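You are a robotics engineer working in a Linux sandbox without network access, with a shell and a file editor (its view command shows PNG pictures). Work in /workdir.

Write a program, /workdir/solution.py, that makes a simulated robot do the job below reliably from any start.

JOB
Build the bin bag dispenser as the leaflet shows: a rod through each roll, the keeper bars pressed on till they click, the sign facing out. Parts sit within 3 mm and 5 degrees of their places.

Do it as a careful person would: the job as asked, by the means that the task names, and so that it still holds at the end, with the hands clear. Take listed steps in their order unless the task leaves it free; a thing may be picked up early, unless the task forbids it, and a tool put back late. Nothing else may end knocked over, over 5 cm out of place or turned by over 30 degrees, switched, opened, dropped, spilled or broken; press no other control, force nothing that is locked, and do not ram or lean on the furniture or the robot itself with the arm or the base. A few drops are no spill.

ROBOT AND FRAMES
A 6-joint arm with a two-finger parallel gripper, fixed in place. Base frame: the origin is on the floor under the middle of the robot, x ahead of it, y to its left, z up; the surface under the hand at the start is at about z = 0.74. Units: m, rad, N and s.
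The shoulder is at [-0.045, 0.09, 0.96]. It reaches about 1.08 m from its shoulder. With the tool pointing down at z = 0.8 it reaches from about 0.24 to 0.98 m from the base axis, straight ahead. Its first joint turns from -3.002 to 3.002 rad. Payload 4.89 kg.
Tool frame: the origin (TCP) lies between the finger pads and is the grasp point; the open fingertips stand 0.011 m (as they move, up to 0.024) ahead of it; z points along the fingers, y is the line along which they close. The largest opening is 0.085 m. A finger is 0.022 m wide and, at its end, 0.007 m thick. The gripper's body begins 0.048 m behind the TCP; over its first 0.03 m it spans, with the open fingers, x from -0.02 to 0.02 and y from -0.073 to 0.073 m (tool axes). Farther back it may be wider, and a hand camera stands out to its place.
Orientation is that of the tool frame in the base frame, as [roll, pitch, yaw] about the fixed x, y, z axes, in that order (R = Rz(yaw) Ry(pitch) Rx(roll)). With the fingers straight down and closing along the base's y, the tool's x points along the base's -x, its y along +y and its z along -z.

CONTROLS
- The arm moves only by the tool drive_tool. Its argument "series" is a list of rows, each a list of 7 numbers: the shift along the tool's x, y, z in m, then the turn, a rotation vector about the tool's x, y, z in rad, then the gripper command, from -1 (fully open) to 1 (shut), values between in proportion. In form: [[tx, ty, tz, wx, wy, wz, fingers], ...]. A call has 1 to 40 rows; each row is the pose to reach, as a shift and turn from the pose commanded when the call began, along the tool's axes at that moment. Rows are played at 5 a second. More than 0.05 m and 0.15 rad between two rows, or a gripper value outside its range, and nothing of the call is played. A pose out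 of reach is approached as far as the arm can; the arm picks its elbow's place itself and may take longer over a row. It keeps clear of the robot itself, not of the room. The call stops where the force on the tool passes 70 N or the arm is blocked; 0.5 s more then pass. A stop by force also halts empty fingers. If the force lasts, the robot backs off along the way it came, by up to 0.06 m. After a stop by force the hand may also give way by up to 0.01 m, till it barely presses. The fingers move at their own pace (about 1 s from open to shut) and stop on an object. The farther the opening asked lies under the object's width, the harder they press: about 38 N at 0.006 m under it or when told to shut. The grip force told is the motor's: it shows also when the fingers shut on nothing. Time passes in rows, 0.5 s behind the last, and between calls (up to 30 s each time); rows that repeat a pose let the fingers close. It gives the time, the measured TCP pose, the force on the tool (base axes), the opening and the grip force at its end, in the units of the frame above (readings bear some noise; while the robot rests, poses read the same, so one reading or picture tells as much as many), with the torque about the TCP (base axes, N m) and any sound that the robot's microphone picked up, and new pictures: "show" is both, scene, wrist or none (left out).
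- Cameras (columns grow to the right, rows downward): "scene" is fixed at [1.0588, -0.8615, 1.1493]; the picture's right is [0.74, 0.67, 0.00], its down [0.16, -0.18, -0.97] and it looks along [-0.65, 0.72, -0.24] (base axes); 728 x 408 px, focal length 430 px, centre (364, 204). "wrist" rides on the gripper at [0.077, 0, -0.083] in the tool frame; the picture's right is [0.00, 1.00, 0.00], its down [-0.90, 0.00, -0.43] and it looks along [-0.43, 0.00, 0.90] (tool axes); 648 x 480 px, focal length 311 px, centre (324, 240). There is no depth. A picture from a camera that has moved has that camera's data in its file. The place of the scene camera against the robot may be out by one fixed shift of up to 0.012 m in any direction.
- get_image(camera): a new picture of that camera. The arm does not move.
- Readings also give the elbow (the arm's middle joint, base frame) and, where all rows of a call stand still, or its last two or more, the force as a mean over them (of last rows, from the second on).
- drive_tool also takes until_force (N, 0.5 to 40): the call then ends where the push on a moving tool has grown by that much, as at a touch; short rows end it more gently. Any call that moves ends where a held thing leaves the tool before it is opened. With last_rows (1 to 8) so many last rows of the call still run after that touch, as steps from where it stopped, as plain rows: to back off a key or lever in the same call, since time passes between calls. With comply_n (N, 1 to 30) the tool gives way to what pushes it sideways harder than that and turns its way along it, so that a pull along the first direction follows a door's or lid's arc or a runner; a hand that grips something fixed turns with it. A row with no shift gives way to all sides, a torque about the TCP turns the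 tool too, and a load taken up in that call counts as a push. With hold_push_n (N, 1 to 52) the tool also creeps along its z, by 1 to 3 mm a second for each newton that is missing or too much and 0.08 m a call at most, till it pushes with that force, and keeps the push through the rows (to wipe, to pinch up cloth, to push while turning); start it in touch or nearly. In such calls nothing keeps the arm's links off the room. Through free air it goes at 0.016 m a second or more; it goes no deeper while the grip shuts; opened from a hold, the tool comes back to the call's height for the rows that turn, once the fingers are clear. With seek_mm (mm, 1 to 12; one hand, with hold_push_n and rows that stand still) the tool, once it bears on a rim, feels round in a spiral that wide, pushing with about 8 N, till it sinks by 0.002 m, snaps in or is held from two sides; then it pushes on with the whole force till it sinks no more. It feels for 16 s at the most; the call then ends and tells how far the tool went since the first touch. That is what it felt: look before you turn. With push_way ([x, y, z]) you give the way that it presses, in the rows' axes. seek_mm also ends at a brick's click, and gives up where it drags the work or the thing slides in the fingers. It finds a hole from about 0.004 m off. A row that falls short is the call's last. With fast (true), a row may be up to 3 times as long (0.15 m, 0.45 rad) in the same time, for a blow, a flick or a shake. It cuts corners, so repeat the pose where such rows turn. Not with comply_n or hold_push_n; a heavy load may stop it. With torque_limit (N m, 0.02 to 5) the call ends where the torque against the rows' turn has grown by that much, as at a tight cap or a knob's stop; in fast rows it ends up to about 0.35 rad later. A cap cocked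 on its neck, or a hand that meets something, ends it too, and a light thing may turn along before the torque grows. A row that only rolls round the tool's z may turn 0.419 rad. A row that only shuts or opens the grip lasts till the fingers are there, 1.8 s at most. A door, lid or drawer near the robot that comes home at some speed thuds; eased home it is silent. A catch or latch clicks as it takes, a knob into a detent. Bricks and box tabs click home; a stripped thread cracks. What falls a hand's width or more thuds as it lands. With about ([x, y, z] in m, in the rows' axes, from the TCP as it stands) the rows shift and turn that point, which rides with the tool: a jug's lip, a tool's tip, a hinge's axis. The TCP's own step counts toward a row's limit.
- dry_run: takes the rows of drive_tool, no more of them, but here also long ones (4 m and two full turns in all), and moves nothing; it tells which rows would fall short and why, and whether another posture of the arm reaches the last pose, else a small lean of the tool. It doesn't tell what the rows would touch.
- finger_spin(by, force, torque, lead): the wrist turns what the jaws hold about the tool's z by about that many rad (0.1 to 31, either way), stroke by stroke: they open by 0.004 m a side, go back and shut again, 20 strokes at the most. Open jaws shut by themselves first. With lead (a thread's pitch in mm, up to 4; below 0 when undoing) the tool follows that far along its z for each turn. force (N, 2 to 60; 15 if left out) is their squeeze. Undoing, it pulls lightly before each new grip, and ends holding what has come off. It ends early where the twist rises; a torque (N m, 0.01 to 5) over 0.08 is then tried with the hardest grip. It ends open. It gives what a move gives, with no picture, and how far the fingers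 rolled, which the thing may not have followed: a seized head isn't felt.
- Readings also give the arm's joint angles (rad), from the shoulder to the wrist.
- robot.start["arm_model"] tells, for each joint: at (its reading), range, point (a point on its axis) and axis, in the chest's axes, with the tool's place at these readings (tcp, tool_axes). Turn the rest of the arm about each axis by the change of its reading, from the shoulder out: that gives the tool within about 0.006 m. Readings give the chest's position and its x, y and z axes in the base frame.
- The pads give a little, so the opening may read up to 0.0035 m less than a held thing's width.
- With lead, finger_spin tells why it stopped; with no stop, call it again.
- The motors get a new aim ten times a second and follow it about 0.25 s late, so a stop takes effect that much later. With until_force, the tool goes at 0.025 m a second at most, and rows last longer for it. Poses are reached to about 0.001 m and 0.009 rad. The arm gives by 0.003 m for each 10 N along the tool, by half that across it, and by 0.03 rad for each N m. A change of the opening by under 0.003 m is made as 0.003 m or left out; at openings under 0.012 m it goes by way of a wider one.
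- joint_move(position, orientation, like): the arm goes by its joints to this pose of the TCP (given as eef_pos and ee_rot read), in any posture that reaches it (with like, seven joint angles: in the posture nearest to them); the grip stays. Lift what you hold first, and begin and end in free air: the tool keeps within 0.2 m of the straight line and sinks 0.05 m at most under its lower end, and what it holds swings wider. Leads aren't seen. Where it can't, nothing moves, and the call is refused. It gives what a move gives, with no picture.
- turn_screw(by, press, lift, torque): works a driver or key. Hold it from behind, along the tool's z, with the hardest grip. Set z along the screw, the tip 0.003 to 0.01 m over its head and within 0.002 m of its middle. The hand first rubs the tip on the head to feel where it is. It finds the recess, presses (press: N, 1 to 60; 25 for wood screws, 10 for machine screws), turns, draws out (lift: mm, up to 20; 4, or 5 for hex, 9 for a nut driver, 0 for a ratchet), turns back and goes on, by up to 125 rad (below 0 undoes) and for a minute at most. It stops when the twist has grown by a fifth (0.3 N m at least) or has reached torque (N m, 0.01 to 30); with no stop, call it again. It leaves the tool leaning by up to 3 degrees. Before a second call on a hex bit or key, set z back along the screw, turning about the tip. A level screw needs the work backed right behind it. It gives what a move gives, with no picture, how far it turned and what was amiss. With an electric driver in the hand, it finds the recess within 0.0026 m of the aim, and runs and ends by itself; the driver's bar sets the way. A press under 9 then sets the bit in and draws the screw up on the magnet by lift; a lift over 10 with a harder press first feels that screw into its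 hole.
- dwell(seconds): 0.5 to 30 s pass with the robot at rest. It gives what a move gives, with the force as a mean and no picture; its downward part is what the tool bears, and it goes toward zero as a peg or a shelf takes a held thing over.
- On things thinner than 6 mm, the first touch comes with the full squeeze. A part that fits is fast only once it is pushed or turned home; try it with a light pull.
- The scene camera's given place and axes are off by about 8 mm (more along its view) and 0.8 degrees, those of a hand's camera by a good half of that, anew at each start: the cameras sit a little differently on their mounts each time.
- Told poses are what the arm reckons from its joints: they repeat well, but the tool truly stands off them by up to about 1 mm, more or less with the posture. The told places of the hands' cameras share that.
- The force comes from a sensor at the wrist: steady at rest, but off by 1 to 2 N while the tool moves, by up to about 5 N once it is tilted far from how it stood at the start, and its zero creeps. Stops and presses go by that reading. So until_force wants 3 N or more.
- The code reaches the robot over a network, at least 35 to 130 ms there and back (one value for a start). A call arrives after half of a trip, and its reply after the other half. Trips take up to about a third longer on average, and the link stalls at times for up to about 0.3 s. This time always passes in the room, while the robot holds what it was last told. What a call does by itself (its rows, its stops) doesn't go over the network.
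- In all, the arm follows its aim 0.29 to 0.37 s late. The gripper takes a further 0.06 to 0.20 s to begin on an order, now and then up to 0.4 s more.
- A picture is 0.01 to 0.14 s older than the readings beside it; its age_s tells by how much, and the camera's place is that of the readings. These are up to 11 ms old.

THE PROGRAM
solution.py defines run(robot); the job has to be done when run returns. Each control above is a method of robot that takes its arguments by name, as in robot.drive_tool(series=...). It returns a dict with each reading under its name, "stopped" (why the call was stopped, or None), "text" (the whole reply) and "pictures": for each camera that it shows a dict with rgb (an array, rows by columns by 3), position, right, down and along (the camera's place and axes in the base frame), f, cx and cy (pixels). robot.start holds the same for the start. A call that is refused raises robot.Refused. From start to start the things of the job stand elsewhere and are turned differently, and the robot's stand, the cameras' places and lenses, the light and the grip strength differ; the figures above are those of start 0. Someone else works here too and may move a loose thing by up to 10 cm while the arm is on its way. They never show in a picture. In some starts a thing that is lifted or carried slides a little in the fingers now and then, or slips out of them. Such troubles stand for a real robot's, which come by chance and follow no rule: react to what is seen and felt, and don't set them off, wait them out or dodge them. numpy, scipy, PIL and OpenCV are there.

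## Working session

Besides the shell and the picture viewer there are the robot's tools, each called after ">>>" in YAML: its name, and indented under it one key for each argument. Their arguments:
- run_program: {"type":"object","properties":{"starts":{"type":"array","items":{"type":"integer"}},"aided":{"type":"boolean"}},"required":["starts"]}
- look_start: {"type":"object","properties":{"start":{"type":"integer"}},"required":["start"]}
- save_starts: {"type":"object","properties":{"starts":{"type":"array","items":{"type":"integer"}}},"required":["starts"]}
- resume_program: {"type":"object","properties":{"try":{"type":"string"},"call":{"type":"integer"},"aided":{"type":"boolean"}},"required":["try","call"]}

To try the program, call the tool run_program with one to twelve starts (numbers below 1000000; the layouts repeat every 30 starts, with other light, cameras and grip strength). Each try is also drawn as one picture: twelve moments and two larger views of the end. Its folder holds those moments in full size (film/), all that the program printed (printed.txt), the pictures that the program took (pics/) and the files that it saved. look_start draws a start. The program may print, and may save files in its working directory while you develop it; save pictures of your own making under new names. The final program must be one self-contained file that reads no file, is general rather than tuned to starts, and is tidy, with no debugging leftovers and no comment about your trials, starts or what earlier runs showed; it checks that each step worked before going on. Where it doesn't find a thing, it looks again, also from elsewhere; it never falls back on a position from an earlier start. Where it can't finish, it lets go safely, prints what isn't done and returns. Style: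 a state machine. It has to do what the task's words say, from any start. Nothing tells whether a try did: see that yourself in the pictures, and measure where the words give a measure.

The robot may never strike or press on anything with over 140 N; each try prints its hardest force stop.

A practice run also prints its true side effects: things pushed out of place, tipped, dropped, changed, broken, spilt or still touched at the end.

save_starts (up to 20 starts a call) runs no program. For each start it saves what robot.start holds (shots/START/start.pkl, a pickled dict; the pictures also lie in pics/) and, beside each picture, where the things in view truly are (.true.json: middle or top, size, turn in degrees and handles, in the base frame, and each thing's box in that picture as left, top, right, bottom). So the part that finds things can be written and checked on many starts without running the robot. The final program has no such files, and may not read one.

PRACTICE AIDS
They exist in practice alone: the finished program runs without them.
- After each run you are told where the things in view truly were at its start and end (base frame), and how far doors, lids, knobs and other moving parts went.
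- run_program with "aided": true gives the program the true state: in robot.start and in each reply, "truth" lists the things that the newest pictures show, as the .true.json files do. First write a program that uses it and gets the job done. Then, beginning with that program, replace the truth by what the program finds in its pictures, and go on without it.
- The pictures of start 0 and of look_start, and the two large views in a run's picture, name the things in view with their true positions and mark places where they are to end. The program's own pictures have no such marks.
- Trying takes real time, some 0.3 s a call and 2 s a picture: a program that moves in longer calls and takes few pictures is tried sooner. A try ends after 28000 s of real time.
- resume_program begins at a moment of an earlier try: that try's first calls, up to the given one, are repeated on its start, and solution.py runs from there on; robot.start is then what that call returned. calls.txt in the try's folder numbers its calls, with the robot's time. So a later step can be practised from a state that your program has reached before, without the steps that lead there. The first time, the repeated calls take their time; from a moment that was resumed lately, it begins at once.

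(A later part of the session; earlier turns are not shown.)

>>> run_program:
  starts: [1,2,5,8,9,13,15,17,19,23,27,28]
  aided: true

```text
start 1: the program ran to its end; ended at 18 s after 7 calls; force stops 0; side effects: none; picture: runs/006_start1/film.png
truly, at the start (base frame, m): dispenser base middle [0.573, 0.537, 0.752], turned -49.0 degrees; side plate middle [0.68, 0.407, 0.779], turned -37.0 degrees; side plate middle [0.716, 0.38, 0.779], turned -37.0 degrees; rod middle [0.314, 0.68, 0.76], turned -44.0 degrees; black bag roll middle [0.314, 0.803, 0.822], turned 112.0 degrees; rod middle [0.342, 0.652, 0.76], turned -44.0 degrees; green bag roll middle [0.468, 0.777, 0.822], turned 82.0 degrees; rod middle [0.371, 0.624, 0.76], turned -44.0 degrees; blue bag roll middle [0.211, 0.688, 0.822], turned -38.0 degrees; colour sign middle [0.753, 0.353, 0.764], turned -127.0 degrees; keeper bar middle [0.774, 0.286, 0.748], turned -45.0 degrees; keeper bar middle [0.811, 0.233, 0.748], turned -29.0 degrees; plate rack middle [0.716, 0.38, 0.75], turned -37.0 degrees
truly, at the end (base frame, m): dispenser base middle [0.573, 0.537, 0.752], turned -49.0 degrees; side plate middle [0.68, 0.407, 0.779], turned -37.0 degrees; side plate middle [0.716, 0.38, 0.779], turned -37.0 degrees; rod middle [0.314, 0.68, 0.76], turned -44.0 degrees; black bag roll middle [0.314, 0.803, 0.822], turned 112.0 degrees; rod middle [0.342, 0.652, 0.76], turned -44.0 degrees; green bag roll middle [0.468, 0.777, 0.822], turned 82.0 degrees; rod middle [0.371, 0.624, 0.76], turned -44.0 degrees; blue bag roll middle [0.211, 0.688, 0.822], turned -38.0 degrees; colour sign middle [0.753, 0.353, 0.764], turned -127.0 degrees; keeper bar middle [0.774,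 0.286, 0.748], turned -45.0 degrees; keeper bar middle [0.811, 0.233, 0.748], turned -29.0 degrees; dispenser leaflet middle [0.734, 0.732, 0.873], turned -46.0 degrees; rod rest middle [0.343, 0.651, 0.751], turned 46.0 degrees; plate rack middle [0.716, 0.38, 0.75], turned -37.0 degrees
(0.08229304759554158, np.float64(0.3085582692533448), array([[ 7.42658435e-02,  1.17684188e-03,  1.38466222e+00],
       [ 4.48676900e-01, -1.78908220e-02,  1.25969509e+00],
       [ 4.33443390e-01,  1.65477496e-01,  1.25969509e+00],
       [ 5.53031424e-01,  1.75412394e-01,  1.25970093e+00],
       [ 5.33100057e-01,  1.73803990e-01,  1.17969997e+00]])) [0.084, 0.033, 0.0, 1.862, 1.897, 1.571, 0.082] [0.074, 0.008, 1.3849] [ 0.07720034 -0.00050488 -0.08330031]
survey (-0.45831991951171924, np.float64(0.19488618769233834)) [0.089, 0.056, 0.0, 1.456, 1.555, 1.548, -0.459] None
survey (-0.1712937581414631, np.float64(0.18422519564849993)) [0.616, 0.093, 0.0, 1.417, 1.557, 1.562, -0.171] None
survey (0.10703455800601178, np.float64(0.1666223404125874)) [1.127, 0.155, 0.0, 1.349, 1.557, 1.581, 0.106] None
calib (-1.524665510896606, np.float64(0.11699473249348546)) [0.627, 0.613, 0.0, 1.14, 1.752, 1.567, -1.525] None
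calib (-0.11934019998323478, np.float64(0.05079223253483012)) [0.639, 0.84, 0.0, 0.789, 1.478, 1.585, -0.119] None
calib (1.3782348590971674, np.float64(0.11553201711068262)) [0.731, 0.604, 0.0, 1.134, 1.765, 1.721, 1.377] None

start 2: the program ran to its end; ended at 20 s after 7 calls; force stops 0; side effects: none; picture: runs/006_start2/film.png
truly, at the start (base frame, m): dispenser base middle [0.449, 0.497, 0.752], turned -36.0 degrees; side plate middle [0.571, 0.354, 0.779], turned -42.0 degrees; side plate middle [0.605, 0.324, 0.779], turned -42.0 degrees; rod middle [0.287, 0.69, 0.76], turned -47.0 degrees; black bag roll middle [0.162, 0.746, 0.822], turned 136.0 degrees; rod middle [0.315, 0.661, 0.76], turned -47.0 degrees; green bag roll middle [0.269, 0.915, 0.822], turned 10.0 degrees; rod middle [0.342, 0.631, 0.76], turned -47.0 degrees; blue bag roll middle [0.067, 0.7, 0.822], turned 100.0 degrees; colour sign middle [0.639, 0.294, 0.764], turned -132.0 degrees; keeper bar middle [0.671, 0.235, 0.748], turned 140.0 degrees; keeper bar middle [0.714, 0.178, 0.748], turned 128.0 degrees; rod rest middle [0.315, 0.66, 0.751], turned 43.0 degrees
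truly, at the end (base frame, m): dispenser base middle [0.449, 0.497, 0.752], turned -36.0 degrees; side plate middle [0.571, 0.354, 0.779], turned -42.0 degrees; side plate middle [0.605, 0.324, 0.779], turned -42.0 degrees; rod middle [0.287, 0.69, 0.76], turned -47.0 degrees; black bag roll middle [0.162, 0.746, 0.822], turned 136.0 degrees; rod middle [0.315, 0.661, 0.76], turned -47.0 degrees; green bag roll middle [0.269, 0.915, 0.822], turned 10.0 degrees; rod middle [0.342, 0.631, 0.76], turned -47.0 degrees; blue bag roll middle [0.067, 0.7, 0.822], turned 100.0 degrees; colour sign middle [0.639, 0.294, 0.764], turned -132.0 degrees; keeper bar middle [0.671, 0.235, 0.748], turned 140.0 degrees; keeper bar middle [0.714, 0.178, 0.748], turned 128.0 degrees; rod rest middle [0.315, 0.66, 0.751], turned 43.0 degrees; dispenser leaflet middle [0.628, 0.749, 0.873], turned -49.0 degrees; plate rack middle [0.605, 0.324, 0.75], turned -42.0 degrees
(1.1932029930743886, np.float64(0.26954944942446135), array([[ 0.03799538, -0.05516193,  1.3810353 ],
       [ 0.22430423,  0.27853743,  1.28054774],
       [ 0.05329385,  0.3464451 ,  1.28054774],
       [ 0.09758142,  0.45797349,  1.28037008],
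       [ 0.09020011,  0.43925801,  1.20039979]])) [1.194, -0.14, 0.0, 1.969, 1.827, 1.571, 1.192] [0.0321, -0.0519, 1.381] [ 0.07700012  0.00013613 -0.08320032]
survey (-0.45909084493889457, np.float64(0.19550863085282422)) [0.091, 0.054, 0.0, 1.459, 1.56, 1.55, -0.459] None
survey (-0.16644306127068126, np.float64(0.1843305390010197)) [0.614, 0.093, 0.0, 1.417, 1.56, 1.559, -0.168] None
survey (0.10500125305978812, np.float64(0.16578950915455815)) [1.127, 0.155, 0.0, 1.346, 1.546, 1.581, 0.106] None
calib (-1.548823687328467, np.float64(0.21934720982313838)) [0.693, 0.344, 0.0, 1.545, 1.892, 1.566, -1.548] None
calib (-0.12173081055219385, np.float64(0.15329612798323633)) [0.71, 0.543, 0.0, 1.295, 1.682, 1.592, -0.12] None
calib (1.3764566838373657, np.float64(0.21666538423094173)) [0.815, 0.335, 0.0, 1.536, 1.899, 1.719, 1.375] None

start 5: the program ran to its end; ended at 20 s after 7 calls; force stops 0; side effects: none; picture: runs/006_start5/film.png
truly, at the start (base frame, m): dispenser base middle [0.564, 0.43, 0.752], turned -43.0 degrees; side plate middle [0.668, 0.322, 0.779], turned -45.0 degrees; side plate middle [0.7, 0.29, 0.779], turned -45.0 degrees; rod middle [0.368, 0.63, 0.76], turned -33.0 degrees; black bag roll middle [0.254, 0.512, 0.822], turned -140.0 degrees; rod middle [0.402, 0.609, 0.76], turned -33.0 degrees; green bag roll middle [0.496, 0.802, 0.822], turned 87.0 degrees; rod middle [0.436, 0.587, 0.76], turned -33.0 degrees; blue bag roll middle [0.257, 0.698, 0.822], turned -73.0 degrees; colour sign middle [0.732, 0.258, 0.764], turned -135.0 degrees; keeper bar middle [0.781, 0.208, 0.748], turned -48.0 degrees; keeper bar middle [0.841, 0.124, 0.748], turned -75.0 degrees; slide clicker middle [0.124, 0.76, 0.749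], turned -49.0 degrees; travel mouse middle [0.039, 0.81, 0.754], turned -40.0 degrees; notepad middle [0.219, 0.849, 0.75], turned -35.0 degrees; rod rest middle [0.403, 0.608, 0.751], turned 57.0 degrees
truly, at the end (base frame, m): dispenser base middle [0.564, 0.43, 0.752], turned -43.0 degrees; side plate middle [0.668, 0.322, 0.779], turned -45.0 degrees; side plate middle [0.7, 0.29, 0.779], turned -45.0 degrees; rod middle [0.368, 0.63, 0.76], turned -33.0 degrees; black bag roll middle [0.254, 0.512, 0.822], turned -140.0 degrees; rod middle [0.402, 0.609, 0.76], turned -33.0 degrees; green bag roll middle [0.496, 0.802, 0.822], turned 87.0 degrees; rod middle [0.436, 0.587, 0.76], turned -33.0 degrees; blue bag roll middle [0.257, 0.698, 0.822], turned -73.0 degrees; colour sign middle [0.732, 0.258, 0.764], turned -135.0 degrees; keeper bar middle [0.781, 0.208, 0.748], turned -48.0 degrees; keeper bar middle [0.841, 0.124, 0.748], turned -75.0 degrees; dispenser leaflet middle [0.744, 0.627, 0.873], turned -50.0 degrees; rod rest middle [0.403, 0.608, 0.751], turned 57.0 degrees; plate rack middle [0.7, 0.29, 0.75], turned -45.0 degrees
(1.2279760534163944, np.float64(0.19102780605198755), array([[0.10121502, 0.11591966, 1.36671151],
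       [0.27848636, 0.46317107, 1.30224969],
       [0.10522996, 0.52512444, 1.30224969],
       [0.14563428, 0.63811762, 1.30206969],
       [0.13890015, 0.61915801, 1.22209979]])) [1.227, 0.293, 0.0, 1.442, 1.735, 1.571, 1.229] [0.0948, 0.1178, 1.3671] [ 0.07689975 -0.00057888 -0.08369918]
survey (-0.45679308143367964, np.float64(0.19354022640446578)) [0.091, 0.056, 0.0, 1.454, 1.553, 1.553, -0.457] None
survey (-0.17142625442964965, np.float64(0.18400063828162916)) [0.614, 0.093, 0.0, 1.417, 1.559, 1.559, -0.171] None
survey (0.10250711009813551, np.float64(0.16762778255010502)) [1.127, 0.152, 0.0, 1.353, 1.559, 1.58, 0.103] None
calib (-1.550958954056924, np.float64(0.19062738007371016)) [0.499, 0.415, 0.0, 1.442, 1.854, 1.567, -1.55] None
calib (-0.12455515008309928, np.float64(0.12681271203174938)) [0.522, 0.613, 0.0, 1.185, 1.653, 1.599, -0.124] None
calib (1.3610962640988669, np.float64(0.18987189304744723)) [0.618, 0.403, 0.0, 1.438, 1.874, 1.712, 1.361] None

start 8: the program ran to its end; ended at 18 s after 7 calls; force stops 0; side effects: none; picture: runs/006_start8/film.png
truly, at the start (base frame, m): dispenser base middle [0.424, 0.315, 0.752], turned -41.0 degrees; side plate middle [0.562, 0.21, 0.779], turned -39.0 degrees; side plate middle [0.597, 0.182, 0.779], turned -39.0 degrees; rod middle [0.245, 0.483, 0.76], turned -40.0 degrees; black bag roll middle [0.205, 0.55, 0.822], turned -18.0 degrees; rod middle [0.276, 0.457, 0.76], turned -40.0 degrees; green bag roll middle [0.273, 0.641, 0.822], turned 113.0 degrees; rod middle [0.306, 0.432, 0.76], turned -40.0 degrees; blue bag roll middle [0.124, 0.608, 0.822], turned 82.0 degrees; colour sign middle [0.632, 0.153, 0.764], turned -129.0 degrees; keeper bar middle [0.754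, 0.181, 0.748], turned 142.0 degrees; keeper bar middle [0.699, 0.014, 0.748], turned -28.0 degrees; plate rack middle [0.597, 0.182, 0.75], turned -39.0 degrees; dispenser leaflet middle [0.663, 0.488, 0.873], turned -37.0 degrees; rod rest middle [0.276, 0.457, 0.751], turned 50.0 degrees
truly, at the end (base frame, m): dispenser base middle [0.424, 0.315, 0.752], turned -41.0 degrees; side plate middle [0.562, 0.21, 0.779], turned -39.0 degrees; side plate middle [0.597, 0.182, 0.779], turned -39.0 degrees; rod middle [0.245, 0.483, 0.76], turned -40.0 degrees; black bag roll middle [0.205, 0.55, 0.822], turned -18.0 degrees; rod middle [0.276, 0.457, 0.76], turned -40.0 degrees; green bag roll middle [0.273, 0.641, 0.822], turned 113.0 degrees; rod middle [0.306, 0.432, 0.76], turned -40.0 degrees; blue bag roll middle [0.124, 0.608, 0.822], turned 82.0 degrees; colour sign middle [0.632, 0.153, 0.764], turned -129.0 degrees; keeper bar middle [0.754, 0.181, 0.748], turned 142.0 degrees; keeper bar middle [0.699, 0.014, 0.748], turned -28.0 degrees; rod rest middle [0.276, 0.457, 0.751], turned 50.0 degrees; dispenser leaflet middle [0.663, 0.488, 0.873], turned -37.0 degrees; plate rack middle [0.597, 0.182, 0.75], turned -39.0 degrees
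(0.332837533794992, np.float64(0.27725741669067716), array([[5.95717016e-02, 8.67253008e-05, 1.38509986e+00],
       [4.19399560e-01, 7.13476520e-02, 1.23809716e+00],
       [3.59384905e-01, 2.45285115e-01, 1.23809716e+00],
       [4.72822149e-01, 2.84425028e-01, 1.23833996e+00],
       [4.54075961e-01, 2.77934202e-01, 1.15829966e+00]])) [0.333, 0.0, 0.0, 1.955, 1.957, 1.571, 0.332] [0.058, 0.0069, 1.385] [ 7.74330905e-02  8.80459040e-05 -8.35550043e-02]
survey (-0.46298517881807655, np.float64(0.19455077862821146)) [0.089, 0.056, 0.0, 1.456, 1.555, 1.55, -0.463] None
survey (-0.1719614955510379, np.float64(0.18449115330749022)) [0.614, 0.093, 0.0, 1.415, 1.557, 1.56, -0.171] None
survey (0.10754357435507005, np.float64(0.16511185817016738)) [1.126, 0.159, 0.0, 1.342, 1.55, 1.576, 0.108] None
calib (-1.6083162246790774, np.float64(0.2765956117329017)) [0.433, -0.003, 0.0, 1.957, 1.957, 1.567, -1.609] None
calib (-0.1733595301519535, np.float64(0.29208618332818004)) [0.464, 0.199, 0.0, 1.785, 1.834, 1.6, -0.175] None
calib (1.3517475468120248, np.float64(0.28106959678233057)) [0.59, -0.01, 0.0, 1.944, 1.963, 1.714, 1.351] None

start 9: the program ran to its end; ended at 19 s after 7 calls; force stops 0; side effects: none; picture: runs/006_start9/film.png
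truly, at the start (base frame, m): dispenser base middle [0.527, 0.509, 0.752], turned -39.0 degrees; side plate middle [0.617, 0.339, 0.779], turned -56.0 degrees; side plate middle [0.642, 0.302, 0.779], turned -56.0 degrees; rod middle [0.301, 0.682, 0.76], turned -38.0 degrees; black bag roll middle [0.133, 0.669, 0.822], turned 104.0 degrees; rod middle [0.332, 0.657, 0.76], turned -38.0 degrees; green bag roll middle [0.414, 0.875, 0.822], turned 92.0 degrees; rod middle [0.364, 0.632, 0.76], turned -38.0 degrees; blue bag roll middle [0.26, 0.814, 0.822], turned 4.0 degrees; colour sign middle [0.667, 0.265, 0.764], turned -146.0 degrees; keeper bar middle [0.711, 0.206, 0.748], turned -45.0 degrees; keeper bar middle [0.878, 0.24, 0.748], turned 113.0 degrees; rod rest middle [0.333, 0.656, 0.751], turned 52.0 degrees
truly, at the end (base frame, m): dispenser base middle [0.527, 0.509, 0.752], turned -39.0 degrees; side plate middle [0.617, 0.339, 0.779], turned -56.0 degrees; side plate middle [0.642, 0.302, 0.779], turned -56.0 degrees; rod middle [0.301, 0.682, 0.76], turned -38.0 degrees; black bag roll middle [0.133, 0.669, 0.822], turned 104.0 degrees; rod middle [0.332, 0.657, 0.76], turned -38.0 degrees; green bag roll middle [0.414, 0.875, 0.822], turned 92.0 degrees; rod middle [0.364, 0.632, 0.76], turned -38.0 degrees; blue bag roll middle [0.26, 0.814, 0.822], turned 4.0 degrees; colour sign middle [0.667, 0.265, 0.764], turned -146.0 degrees; keeper bar middle [0.711, 0.206, 0.748], turned -45.0 degrees; keeper bar middle [0.878, 0.24, 0.748], turned 113.0 degrees; dispenser leaflet middle [0.712, 0.684, 0.873], turned -45.0 degrees; rod rest middle [0.333, 0.656, 0.751], turned 52.0 degrees; plate rack middle [0.642, 0.302, 0.75], turned -56.0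 degrees
(0.7959505497916166, np.float64(0.2226448692632823), array([[0.11545386, 0.0561676 , 1.37777917],
       [0.42149399, 0.29693978, 1.31045761],
       [0.29009699, 0.42574517, 1.31045761],
       [0.3741005 , 0.51143886, 1.31050843],
       [0.36009994, 0.49720399, 1.23049997]])) [0.796, 0.187, 0.0, 1.555, 1.742, 1.571, 0.794] [0.11, 0.061, 1.378] [ 0.07720016  0.00030373 -0.08349983]
survey (-0.45854910081016353, np.float64(0.19502754976369652)) [0.089, 0.056, 0.0, 1.457, 1.557, 1.55, -0.461] None
survey (-0.17017645759087965, np.float64(0.1853746615678299)) [0.614, 0.089, 0.0, 1.421, 1.562, 1.559, -0.171] None
survey (0.1056786070142892, np.float64(0.16501194348267667)) [1.124, 0.159, 0.0, 1.342, 1.545, 1.576, 0.106] None
calib (-1.5386174776692623, np.float64(0.16365470123051218)) [0.635, 0.485, 0.0, 1.337, 1.827, 1.571, -1.538] None
calib (-0.11712700818337875, np.float64(0.09803764702541262)) [0.646, 0.689, 0.0, 1.052, 1.59, 1.585, -0.117] None
calib (1.3764494490568013, np.float64(0.16463235929512288)) [0.745, 0.471, 0.0, 1.34, 1.84, 1.717, 1.375] None

start 13: the program ran to its end; ended at 18 s after 7 calls; force stops 0; side effects: none; picture: runs/006_start13/film.png
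truly, at the start (base frame, m): dispenser base middle [0.465, 0.446, 0.752], turned 47.0 degrees; side plate middle [0.613, 0.32, 0.779], turned -42.0 degrees; side plate middle [0.647, 0.29, 0.779], turned -42.0 degrees; rod middle [0.332, 0.668, 0.76], turned -51.0 degrees; black bag roll middle [0.262, 0.711, 0.822], turned 47.0 degrees; rod middle [0.357, 0.637, 0.76], turned -51.0 degrees; green bag roll middle [0.205, 0.659, 0.822], turned -32.0 degrees; rod middle [0.382, 0.606, 0.76], turned -51.0 degrees; blue bag roll middle [0.334, 0.798, 0.822], turned 60.0 degrees; colour sign middle [0.68, 0.26, 0.764], turned -132.0 degrees; keeper bar middle [0.767, 0.275, 0.748], turned -45.0 degrees; keeper bar middle [0.75, 0.177, 0.748], turned -39.0 degrees; plate rack middle [0.647, 0.29, 0.75], turned -42.0 degrees
truly, at the end (base frame, m): dispenser base middle [0.465, 0.446, 0.752], turned 47.0 degrees; side plate middle [0.613, 0.32, 0.779], turned -42.0 degrees; side plate middle [0.647, 0.29, 0.779], turned -42.0 degrees; rod middle [0.332, 0.668, 0.76], turned -51.0 degrees; black bag roll middle [0.262, 0.711, 0.822], turned 47.0 degrees; rod middle [0.357, 0.637, 0.76], turned -51.0 degrees; green bag roll middle [0.205, 0.659, 0.822], turned -32.0 degrees; rod middle [0.382, 0.606, 0.76], turned -51.0 degrees; blue bag roll middle [0.334, 0.798, 0.822], turned 60.0 degrees; colour sign middle [0.68, 0.26, 0.764], turned -132.0 degrees; keeper bar middle [0.767, 0.275, 0.748], turned -45.0 degrees; keeper bar middle [0.75, 0.177, 0.748], turned -39.0 degrees; rod rest middle [0.357, 0.636, 0.751], turned 39.0 degrees; dispenser leaflet middle [0.699, 0.672, 0.873], turned -44.0 degrees; plate rack middle [0.647, 0.29, 0.75], turned -42.0 degrees
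(0.07490504082329794, np.float64(0.3009345963571617), array([[ 7.77842973e-02,  1.35545131e-03,  1.38452975e+00],
       [ 4.47953673e-01, -2.04187689e-02,  1.24791161e+00],
       [ 4.33891838e-01,  1.63043120e-01,  1.24791161e+00],
       [ 5.53540896e-01,  1.72213882e-01,  1.24789731e+00],
       [ 5.33599589e-01,  1.70558009e-01,  1.16789979e+00]])) [0.077, 0.042, 0.0, 1.885, 1.927, 1.573, 0.075] [0.0768, 0.0081, 1.3849] [ 0.07719942  0.00028949 -0.08380057]
survey (-0.45997978595972205, np.float64(0.19506155980952222)) [0.087, 0.056, 0.0, 1.457, 1.555, 1.548, -0.459] None
survey (-0.17390782764120344, np.float64(0.18475663330195402)) [0.616, 0.093, 0.0, 1.419, 1.559, 1.562, -0.175] None
survey (0.10846643820767296, np.float64(0.16582260577075947)) [1.126, 0.157, 0.0, 1.346, 1.555, 1.578, 0.11] None
calib (-1.5539478722728013, np.float64(0.2424546939984712)) [0.611, 0.286, 0.0, 1.623, 1.902, 1.571, -1.553] None
calib (-0.1349641185043993, np.float64(0.1827678303724949)) [0.627, 0.469, 0.0, 1.41, 1.731, 1.59, -0.134] None
calib (1.3668467793017405, np.float64(0.24407728170916887)) [0.738, 0.265, 0.0, 1.628, 1.927, 1.721, 1.368] None

start 15: the program ran to its end; ended at 18 s after 7 calls; force stops 0; side effects: none; picture: runs/006_start15/film.png
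truly, at the start (base frame, m): dispenser base middle [0.598, 0.462, 0.752], turned -44.0 degrees; side plate middle [0.664, 0.271, 0.779], turned -50.0 degrees; side plate middle [0.693, 0.237, 0.779], turned -50.0 degrees; rod middle [0.345, 0.64, 0.76], turned -43.0 degrees; black bag roll middle [0.347, 0.433, 0.822], turned 26.0 degrees; rod middle [0.374, 0.613, 0.76], turned -43.0 degrees; green bag roll middle [0.28, 0.758, 0.822], turned 91.0 degrees; rod middle [0.403, 0.585, 0.76], turned -43.0 degrees; blue bag roll middle [0.274, 0.476, 0.822], turned -125.0 degrees; colour sign middle [0.722, 0.203, 0.764], turned -140.0 degrees; keeper bar middle [0.849, 0.171, 0.748], turned -44.0 degrees; keeper bar middle [0.768, 0.158, 0.748], turned -52.0 degrees; plate rack middle [0.693, 0.237, 0.75], turned -50.0 degrees
truly, at the end (base frame, m): dispenser base middle [0.598, 0.462, 0.752], turned -44.0 degrees; side plate middle [0.664, 0.271, 0.779], turned -50.0 degrees; side plate middle [0.693, 0.237, 0.779], turned -50.0 degrees; rod middle [0.345, 0.64, 0.76], turned -43.0 degrees; black bag roll middle [0.347, 0.433, 0.822], turned 26.0 degrees; rod middle [0.374, 0.613, 0.76], turned -43.0 degrees; green bag roll middle [0.28, 0.758, 0.822], turned 91.0 degrees; rod middle [0.403, 0.585, 0.76], turned -43.0 degrees; blue bag roll middle [0.274, 0.476, 0.822], turned -125.0 degrees; colour sign middle [0.722, 0.203, 0.764], turned -140.0 degrees; keeper bar middle [0.849, 0.171, 0.748], turned -44.0 degrees; keeper bar middle [0.768, 0.158, 0.748], turned -52.0 degrees; dispenser leaflet middle [0.747, 0.648, 0.873], turned -45.0 degrees; rod rest middle [0.375, 0.612, 0.751], turned 47.0 degrees; plate rack middle [0.693, 0.237, 0.75], turned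 -50.0 degrees
(0.1983136420058919, np.float64(0.230876900008048), array([[-0.00703336, -0.01342223,  1.37948155],
       [ 0.36272943,  0.00973134,  1.24199195],
       [ 0.32655192,  0.19013973,  1.24199195],
       [ 0.44420957,  0.21373376,  1.24200158],
       [ 0.42459997,  0.20983401,  1.16199999]])) [0.199, -0.161, 0.0, 2.091, 1.929, 1.571, 0.199] [-0.008, -0.007, 1.3791] [ 0.07649991 -0.00019719 -0.08340009]
survey (-0.4603657524165341, np.float64(0.1952936321174269)) [0.089, 0.056, 0.0, 1.457, 1.557, 1.548, -0.461] None
survey (-0.1699896195044657, np.float64(0.18406297873173083)) [0.616, 0.093, 0.0, 1.417, 1.559, 1.56, -0.169] None
survey (0.10773041057917063, np.float64(0.16657822091899488)) [1.126, 0.155, 0.0, 1.349, 1.555, 1.578, 0.106] None
calib (-1.5375380172457107, np.float64(0.1455943458796517)) [0.522, 0.532, 0.0, 1.264, 1.792, 1.574, -1.538] None
calib (-0.1266223243321584, np.float64(0.0825498960992016)) [0.534, 0.737, 0.0, 0.974, 1.562, 1.588, -0.126] None
calib (1.3694512098884593, np.float64(0.1473143114861224)) [0.628, 0.517, 0.0, 1.271, 1.813, 1.717, 1.37] None

start 17: the program ran to its end; ended at 18 s after 7 calls; force stops 0; side effects: none; picture: runs/006_start17/film.png
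truly, at the start (base frame, m): dispenser base middle [0.439, 0.502, 0.752], turned -48.0 degrees; side plate middle [0.626, 0.43, 0.779], turned -59.0 degrees; side plate middle [0.649, 0.392, 0.779], turned -59.0 degrees; rod middle [0.274, 0.689, 0.76], turned -57.0 degrees; black bag roll middle [0.178, 0.782, 0.822], turned 141.0 degrees; rod middle [0.295, 0.655, 0.76], turned -57.0 degrees; green bag roll middle [0.315, 0.917, 0.822], turned 152.0 degrees; rod middle [0.317, 0.621, 0.76], turned -57.0 degrees; blue bag roll middle [0.124, 0.674, 0.822], turned 114.0 degrees; colour sign middle [0.672, 0.353, 0.764], turned -149.0 degrees; keeper bar middle [0.741, 0.316, 0.748], turned -38.0 degrees; keeper bar middle [0.709, 0.186, 0.748], turned -34.0 degrees
truly, at the end (base frame, m): dispenser base middle [0.439, 0.502, 0.752], turned -48.0 degrees; side plate middle [0.626, 0.43, 0.779], turned -59.0 degrees; side plate middle [0.649, 0.392, 0.779], turned -59.0 degrees; rod middle [0.274, 0.689, 0.76], turned -57.0 degrees; black bag roll middle [0.178, 0.782, 0.822], turned 141.0 degrees; rod middle [0.295, 0.655, 0.76], turned -57.0 degrees; green bag roll middle [0.315, 0.917, 0.822], turned 152.0 degrees; rod middle [0.317, 0.621, 0.76], turned -57.0 degrees; blue bag roll middle [0.124, 0.674, 0.822], turned 114.0 degrees; colour sign middle [0.672, 0.353, 0.764], turned -149.0 degrees; keeper bar middle [0.741, 0.316, 0.748], turned -38.0 degrees; keeper bar middle [0.709, 0.186, 0.748], turned -34.0 degrees; rod rest middle [0.296, 0.654, 0.751], turned 33.0 degrees; dispenser leaflet middle [0.644, 0.727, 0.873], turned -43.0 degrees; plate rack middle [0.649, 0.392, 0.75], turned -59.0 degrees
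(1.536238187419653, np.float64(0.27758722401592245), array([[ 0.05972933, -0.01395209,  1.38467394],
       [ 0.12219789,  0.35215267,  1.24965919],
       [-0.06169598,  0.35840112,  1.24965919],
       [-0.05762091,  0.47833188,  1.24958811],
       [-0.05830006,  0.45829601,  1.16959997]])) [1.536, -0.033, 0.0, 1.957, 1.923, 1.571, 1.536] [0.0531, -0.0139, 1.3849] [ 0.07720028 -0.00050362 -0.08329972]
survey (1.0403463225623464, np.float64(0.22218441377232445)) [1.168, -0.283, 0.0, 1.782, 1.506, 1.574, 1.04] None
survey (-0.16793186704534804, np.float64(0.18432918571594126)) [0.616, 0.091, 0.0, 1.417, 1.559, 1.562, -0.168] None
survey (0.10876934541610987, np.float64(0.16628793065459813)) [1.127, 0.157, 0.0, 1.347, 1.552, 1.581, 0.108] None
calib (-1.5430291553548, np.float64(0.21924554053394874)) [0.712, 0.342, 0.0, 1.543, 1.885, 1.569, -1.543] None
calib (-0.12278159482578052, np.float64(0.158018502309622)) [0.728, 0.531, 0.0, 1.316, 1.702, 1.593, -0.122] None
calib (1.3773850015508893, np.float64(0.21693545638946676)) [0.831, 0.333, 0.0, 1.538, 1.894, 1.719, 1.377] None

start 19: the program ran to its end; ended at 18 s after 7 calls; force stops 0; side effects: none; picture: runs/006_start19/film.png
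truly, at the start (base frame, m): dispenser base middle [0.561, 0.488, 0.752], turned -45.0 degrees; side plate middle [0.695, 0.381, 0.779], turned -51.0 degrees; side plate middle [0.723, 0.347, 0.779], turned -51.0 degrees; rod middle [0.374, 0.682, 0.76], turned -51.0 degrees; black bag roll middle [0.478, 0.857, 0.822], turned 40.0 degrees; rod middle [0.399, 0.651, 0.76], turned -51.0 degrees; green bag roll middle [0.274, 0.694, 0.822], turned -73.0 degrees; rod middle [0.425, 0.62, 0.76], turned -51.0 degrees; blue bag roll middle [0.197, 0.624, 0.822], turned -98.0 degrees; colour sign middle [0.752, 0.312, 0.764], turned -141.0 degrees; keeper bar middle [0.792, 0.231, 0.748], turned -45.0 degrees; keeper bar middle [0.865, 0.202, 0.748], turned 119.0 degrees; plate rack middle [0.723, 0.347, 0.75], turned -51.0 degrees
truly, at the end (base frame, m): dispenser base middle [0.561, 0.488, 0.752], turned -45.0 degrees; side plate middle [0.695, 0.381, 0.779], turned -51.0 degrees; side plate middle [0.723, 0.347, 0.779], turned -51.0 degrees; rod middle [0.374, 0.682, 0.76], turned -51.0 degrees; black bag roll middle [0.478, 0.857, 0.822], turned 40.0 degrees; rod middle [0.399, 0.651, 0.76], turned -51.0 degrees; green bag roll middle [0.274, 0.694, 0.822], turned -73.0 degrees; rod middle [0.425, 0.62, 0.76], turned -51.0 degrees; blue bag roll middle [0.197, 0.624, 0.822], turned -98.0 degrees; colour sign middle [0.752, 0.312, 0.764], turned -141.0 degrees; keeper bar middle [0.792, 0.231, 0.748], turned -45.0 degrees; keeper bar middle [0.865, 0.202, 0.748], turned 119.0 degrees; dispenser leaflet middle [0.747, 0.648, 0.873], turned -45.0 degrees; rod rest middle [0.4, 0.65, 0.751], turned 39.0 degrees; plate rack middle [0.723, 0.347, 0.75], turned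 -51.0 degrees
(0.35077329944954067, np.float64(0.2776614217571267), array([[ 0.04384657, -0.00569977,  1.38465193],
       [ 0.4076934 ,  0.07395865,  1.25261398],
       [ 0.34456898,  0.24679183,  1.25261398],
       [ 0.45728627,  0.28795993,  1.25259718],
       [ 0.43850004,  0.28106599,  1.17259999]])) [0.351, -0.04, 0.0, 1.955, 1.915, 1.571, 0.351] [0.0409, 0.0011, 1.385] [ 0.07529963 -0.00067742 -0.08049973]
survey (-0.4608432861515164, np.float64(0.19492825764843347)) [0.087, 0.056, 0.0, 1.457, 1.555, 1.546, -0.461] None
survey (-0.17032296242846406, np.float64(0.1853067740185329)) [0.618, 0.091, 0.0, 1.421, 1.564, 1.564, -0.171] None
survey (0.1055500644642283, np.float64(0.1664135020548465)) [1.124, 0.155, 0.0, 1.349, 1.553, 1.576, 0.105] None
calib (-1.5365457987253195, np.float64(0.15407009158948437)) [0.578, 0.504, 0.0, 1.299, 1.801, 1.569, -1.536] None
calib (-0.12160193421706111, np.float64(0.09180210679456491)) [0.593, 0.705, 0.0, 1.019, 1.574, 1.59, -0.122] None
calib (1.3737470975234647, np.float64(0.15573211314917712)) [0.696, 0.49, 0.0, 1.304, 1.826, 1.724, 1.374] None

start 23: the program ran to its end; ended at 19 s after 7 calls; force stops 0; side effects: none; picture: runs/006_start23/film.png
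truly, at the start (base frame, m): dispenser base middle [0.611, 0.414, 0.752], turned -47.0 degrees; side plate middle [0.689, 0.265, 0.779], turned -38.0 degrees; side plate middle [0.724, 0.237, 0.779], turned -38.0 degrees; rod middle [0.372, 0.549, 0.76], turned -36.0 degrees; black bag roll middle [0.269, 0.59, 0.822], turned -135.0 degrees; rod middle [0.404, 0.526, 0.76], turned -36.0 degrees; green bag roll middle [0.369, 0.702, 0.822], turned -28.0 degrees; rod middle [0.437, 0.502, 0.76], turned -36.0 degrees; blue bag roll middle [0.243, 0.717, 0.822], turned -43.0 degrees; colour sign middle [0.759, 0.209, 0.764], turned -128.0 degrees; keeper bar middle [0.81, 0.18, 0.748], turned -45.0 degrees; keeper bar middle [0.95, 0.159, 0.748], turned 0.0 degrees; plate rack middle [0.724, 0.237, 0.75], turned -38.0 degrees
truly, at the end (base frame, m): dispenser base middle [0.611, 0.414, 0.752], turned -47.0 degrees; side plate middle [0.689, 0.265, 0.779], turned -38.0 degrees; side plate middle [0.724, 0.237, 0.779], turned -38.0 degrees; rod middle [0.372, 0.549, 0.76], turned -36.0 degrees; black bag roll middle [0.269, 0.59, 0.822], turned -135.0 degrees; rod middle [0.404, 0.526, 0.76], turned -36.0 degrees; green bag roll middle [0.369, 0.702, 0.822], turned -28.0 degrees; rod middle [0.437, 0.502, 0.76], turned -36.0 degrees; blue bag roll middle [0.243, 0.717, 0.822], turned -43.0 degrees; colour sign middle [0.759, 0.209, 0.764], turned -128.0 degrees; keeper bar middle [0.81, 0.18, 0.748], turned -45.0 degrees; keeper bar middle [0.95, 0.159, 0.748], turned 0.0 degrees; dispenser leaflet middle [0.757, 0.622, 0.873], turned -47.0 degrees; rod rest middle [0.405, 0.525, 0.751], turned 54.0 degrees; plate rack middle [0.724, 0.237, 0.75], turned -38.0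 degrees
(-0.33179600366795187, np.float64(0.25513217866135196), array([[ 0.14159136, -0.02839104,  1.37611433],
       [ 0.47900948, -0.19815787,  1.25995824],
       [ 0.53922302, -0.02428915,  1.25995824],
       [ 0.65261533, -0.06355874,  1.2602474 ],
       [ 0.63387641, -0.05714147,  1.18019947]])) [-0.333, 0.204, 0.0, 1.667, 1.873, 1.571, -0.333] [0.1441, -0.0218, 1.3759] [ 0.07733319 -0.00035619 -0.08335437]
survey (-0.46270169514957205, np.float64(0.19445894762575555)) [0.086, 0.054, 0.0, 1.456, 1.555, 1.546, -0.463] None
survey (-0.1662556345019064, np.float64(0.18398001459550495)) [0.62, 0.096, 0.0, 1.415, 1.555, 1.567, -0.166] None
survey (0.10468243416225861, np.float64(0.16635411299235092)) [1.122, 0.152, 0.0, 1.347, 1.552, 1.569, 0.105] None
calib (-1.545897724754069, np.float64(0.16282246530992672)) [0.454, 0.485, 0.0, 1.333, 1.822, 1.573, -1.545] None
calib (-0.13407107456996248, np.float64(0.10071208097582407)) [0.464, 0.684, 0.0, 1.065, 1.6, 1.595, -0.133] None
calib (1.36531640157701, np.float64(0.16630100932712888)) [0.559, 0.464, 0.0, 1.347, 1.845, 1.714, 1.365] None

start 27: the program ran to its end; ended at 18 s after 7 calls; force stops 0; side effects: none; picture: runs/006_start27/film.png
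truly, at the start (base frame, m): dispenser base middle [0.452, 0.39, 0.752], turned 133.0 degrees; side plate middle [0.571, 0.259, 0.779], turned -62.0 degrees; side plate middle [0.592, 0.219, 0.779], turned -62.0 degrees; rod middle [0.253, 0.566, 0.76], turned -39.0 degrees; black bag roll middle [0.254, 0.695, 0.822], turned -103.0 degrees; rod middle [0.284, 0.541, 0.76], turned -39.0 degrees; green bag roll middle [0.127, 0.604, 0.822], turned 93.0 degrees; rod middle [0.315, 0.515, 0.76], turned -39.0 degrees; blue bag roll middle [0.249, 0.309, 0.822], turned 96.0 degrees; colour sign middle [0.613, 0.18, 0.764], turned -152.0 degrees; keeper bar middle [0.738, 0.139, 0.748], turned -48.0 degrees; keeper bar middle [0.605, 0.063, 0.748], turned -45.0 degrees; plate rack middle [0.592, 0.219, 0.75], turned -62.0 degrees; rod rest middle [0.285, 0.54, 0.751], turned 51.0 degrees; dispenser leaflet middle [0.625, 0.569, 0.873], turned -45.0 degrees
truly, at the end (base frame, m): dispenser base middle [0.452, 0.39, 0.752], turned 133.0 degrees; side plate middle [0.571, 0.259, 0.779], turned -62.0 degrees; side plate middle [0.592, 0.219, 0.779], turned -62.0 degrees; rod middle [0.253, 0.566, 0.76], turned -39.0 degrees; black bag roll middle [0.254, 0.695, 0.822], turned -103.0 degrees; rod middle [0.284, 0.541, 0.76], turned -39.0 degrees; green bag roll middle [0.127, 0.604, 0.822], turned 93.0 degrees; rod middle [0.315, 0.515, 0.76], turned -39.0 degrees; blue bag roll middle [0.249, 0.309, 0.822], turned 96.0 degrees; colour sign middle [0.613, 0.18, 0.764], turned -152.0 degrees; keeper bar middle [0.738, 0.139, 0.748], turned -48.0 degrees; keeper bar middle [0.605, 0.063, 0.748], turned -45.0 degrees; dispenser leaflet middle [0.625, 0.569, 0.873],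 turned -45.0 degrees; rod rest middle [0.285, 0.54, 0.751], turned 51.0 degrees; plate rack middle [0.592, 0.219, 0.75], turned -62.0 degrees
(0.4042428302579555, np.float64(0.2155961397313838), array([[-0.00875203, -0.02930692,  1.37825348],
       [ 0.3448919 ,  0.06736601,  1.23076004],
       [ 0.27262071,  0.23657852,  1.23076004],
       [ 0.38297656,  0.28371185,  1.23056736],
       [ 0.36442394,  0.2759038 ,  1.15059965]])) [0.403, -0.176, 0.0, 2.135, 1.957, 1.571, 0.403] [-0.0119, -0.0229, 1.3784] [ 0.07716609  0.00010352 -0.08294579]
survey (-0.46286297666933435, np.float64(0.194219450061335)) [0.091, 0.058, 0.0, 1.456, 1.553, 1.553, -0.461] None
survey (-0.1654993010944323, np.float64(0.18393792297959854)) [0.613, 0.094, 0.0, 1.415, 1.56, 1.557, -0.166] None
survey (0.10244679245301269, np.float64(0.16906429104775222)) [1.127, 0.15, 0.0, 1.36, 1.564, 1.58, 0.101] None
calib (-1.5762357436460266, np.float64(0.2856551477948256)) [0.539, 0.166, 0.0, 1.766, 1.927, 1.576, -1.574] None
calib (-0.14920209434269668, np.float64(0.22871817061563837)) [0.56, 0.354, 0.0, 1.578, 1.789, 1.597, -0.15] None
calib (1.3622782981381918, np.float64(0.28440022277526633)) [0.677, 0.157, 0.0, 1.763, 1.946, 1.714, 1.363] None

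start 28: the program ran to its end; ended at 18 s after 7 calls; force stops 0; side effects: none; picture: runs/006_start28/film.png
truly, at the start (base frame, m): dispenser base middle [0.572, 0.463, 0.752], turned -51.0 degrees; side plate middle [0.653, 0.29, 0.779], turned -41.0 degrees; side plate middle [0.687, 0.26, 0.779], turned -41.0 degrees; rod middle [0.336, 0.582, 0.76], turned -37.0 degrees; black bag roll middle [0.459, 0.699, 0.822], turned 146.0 degrees; rod middle [0.368, 0.558, 0.76], turned -37.0 degrees; green bag roll middle [0.51, 0.829, 0.822], turned 131.0 degrees; rod middle [0.4, 0.534, 0.76], turned -37.0 degrees; blue bag roll middle [0.166, 0.644, 0.822], turned 64.0 degrees; colour sign middle [0.721, 0.231, 0.764], turned -131.0 degrees; keeper bar middle [0.766, 0.195, 0.748], turned -48.0 degrees; keeper bar middle [0.789, 0.119, 0.748], turned -48.0 degrees; plate rack middle [0.687, 0.26, 0.75], turned -41.0 degrees
truly, at the end (base frame, m): dispenser base middle [0.572, 0.463, 0.752], turned -51.0 degrees; side plate middle [0.653, 0.29, 0.779], turned -41.0 degrees; side plate middle [0.687, 0.26, 0.779], turned -41.0 degrees; rod middle [0.336, 0.582, 0.76], turned -37.0 degrees; black bag roll middle [0.459, 0.699, 0.822], turned 146.0 degrees; rod middle [0.368, 0.558, 0.76], turned -37.0 degrees; green bag roll middle [0.51, 0.829, 0.822], turned 131.0 degrees; rod middle [0.4, 0.534, 0.76], turned -37.0 degrees; blue bag roll middle [0.166, 0.644, 0.822], turned 64.0 degrees; colour sign middle [0.721, 0.231, 0.764], turned -131.0 degrees; keeper bar middle [0.766, 0.195, 0.748], turned -48.0 degrees; keeper bar middle [0.789, 0.119, 0.748], turned -48.0 degrees; dispenser leaflet middle [0.762, 0.636, 0.873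], turned -44.0 degrees; rod rest middle [0.369, 0.557, 0.751], turned 53.0 degrees; plate rack middle [0.687, 0.26, 0.75], turned -41.0 degrees
(0.009146457129027702, np.float64(0.2931046845844331), array([[ 1.53157008e-02, -6.83940532e-04,  1.38242306e+00],
       [ 4.03719817e-01, -4.73633589e-02,  1.32650102e+00],
       [ 4.02145938e-01,  1.36629910e-01,  1.32650102e+00],
       [ 5.22141486e-01,  1.37656352e-01,  1.32637928e+00],
       [ 5.02062153e-01,  1.37357914e-01,  1.24639971e+00]])) [0.007, -0.105, 0.0, 1.82, 1.714, 1.573, 0.007] [0.0148, 0.0069, 1.383] [ 0.07728317 -0.00047846 -0.0833221 ]
survey (-0.4590179956017986, np.float64(0.1941903174934967)) [0.087, 0.056, 0.0, 1.454, 1.55, 1.546, -0.459] None
survey (-0.1728924293821818, np.float64(0.1859716857868815)) [0.618, 0.091, 0.0, 1.424, 1.564, 1.564, -0.173] None
survey (0.11028134389857969, np.float64(0.16547660477757142)) [1.127, 0.159, 0.0, 1.346, 1.552, 1.581, 0.11] None
calib (-1.5422542730269257, np.float64(0.16395200564072732)) [0.543, 0.485, 0.0, 1.34, 1.824, 1.571, -1.543] None
calib (-0.12499389777234632, np.float64(0.10000529191456597)) [0.553, 0.686, 0.0, 1.059, 1.597, 1.587, -0.126] None
calib (1.3700081582684243, np.float64(0.16425940984330178)) [0.651, 0.471, 0.0, 1.34, 1.84, 1.719, 1.37] None
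```

```bash
cd /workdir; ls runs; cat runs/*_start1/printed.txt | tail -7
```

```text
003_start0
004_start0
005_start0
006_start1
006_start13
006_start15
006_start17
006_start19
006_start2
006_start23
006_start27
006_start28
006_start5
006_start8
006_start9
       [ 5.33100057e-01,  1.73803990e-01,  1.17969997e+00]])) [0.084, 0.033, 0.0, 1.862, 1.897, 1.571, 0.082] [0.074, 0.008, 1.3849] [ 0.07720034 -0.00050488 -0.08330031]
survey (-0.45831991951171924, np.float64(0.19488618769233834)) [0.089, 0.056, 0.0, 1.456, 1.555, 1.548, -0.459] None
survey (-0.1712937581414631, np.float64(0.18422519564849993)) [0.616, 0.093, 0.0, 1.417, 1.557, 1.562, -0.171] None
survey (0.10703455800601178, np.float64(0.1666223404125874)) [1.127, 0.155, 0.0, 1.349, 1.557, 1.581, 0.106] None
calib (-1.524665510896606, np.float64(0.11699473249348546)) [0.627, 0.613, 0.0, 1.14, 1.752, 1.567, -1.525] None
calib (-0.11934019998323478, np.float64(0.05079223253483012)) [0.639, 0.84, 0.0, 0.789, 1.478, 1.585, -0.119] None
calib (1.3782348590971674, np.float64(0.11553201711068262)) [0.731, 0.604, 0.0, 1.134, 1.765, 1.721, 1.377] None
```

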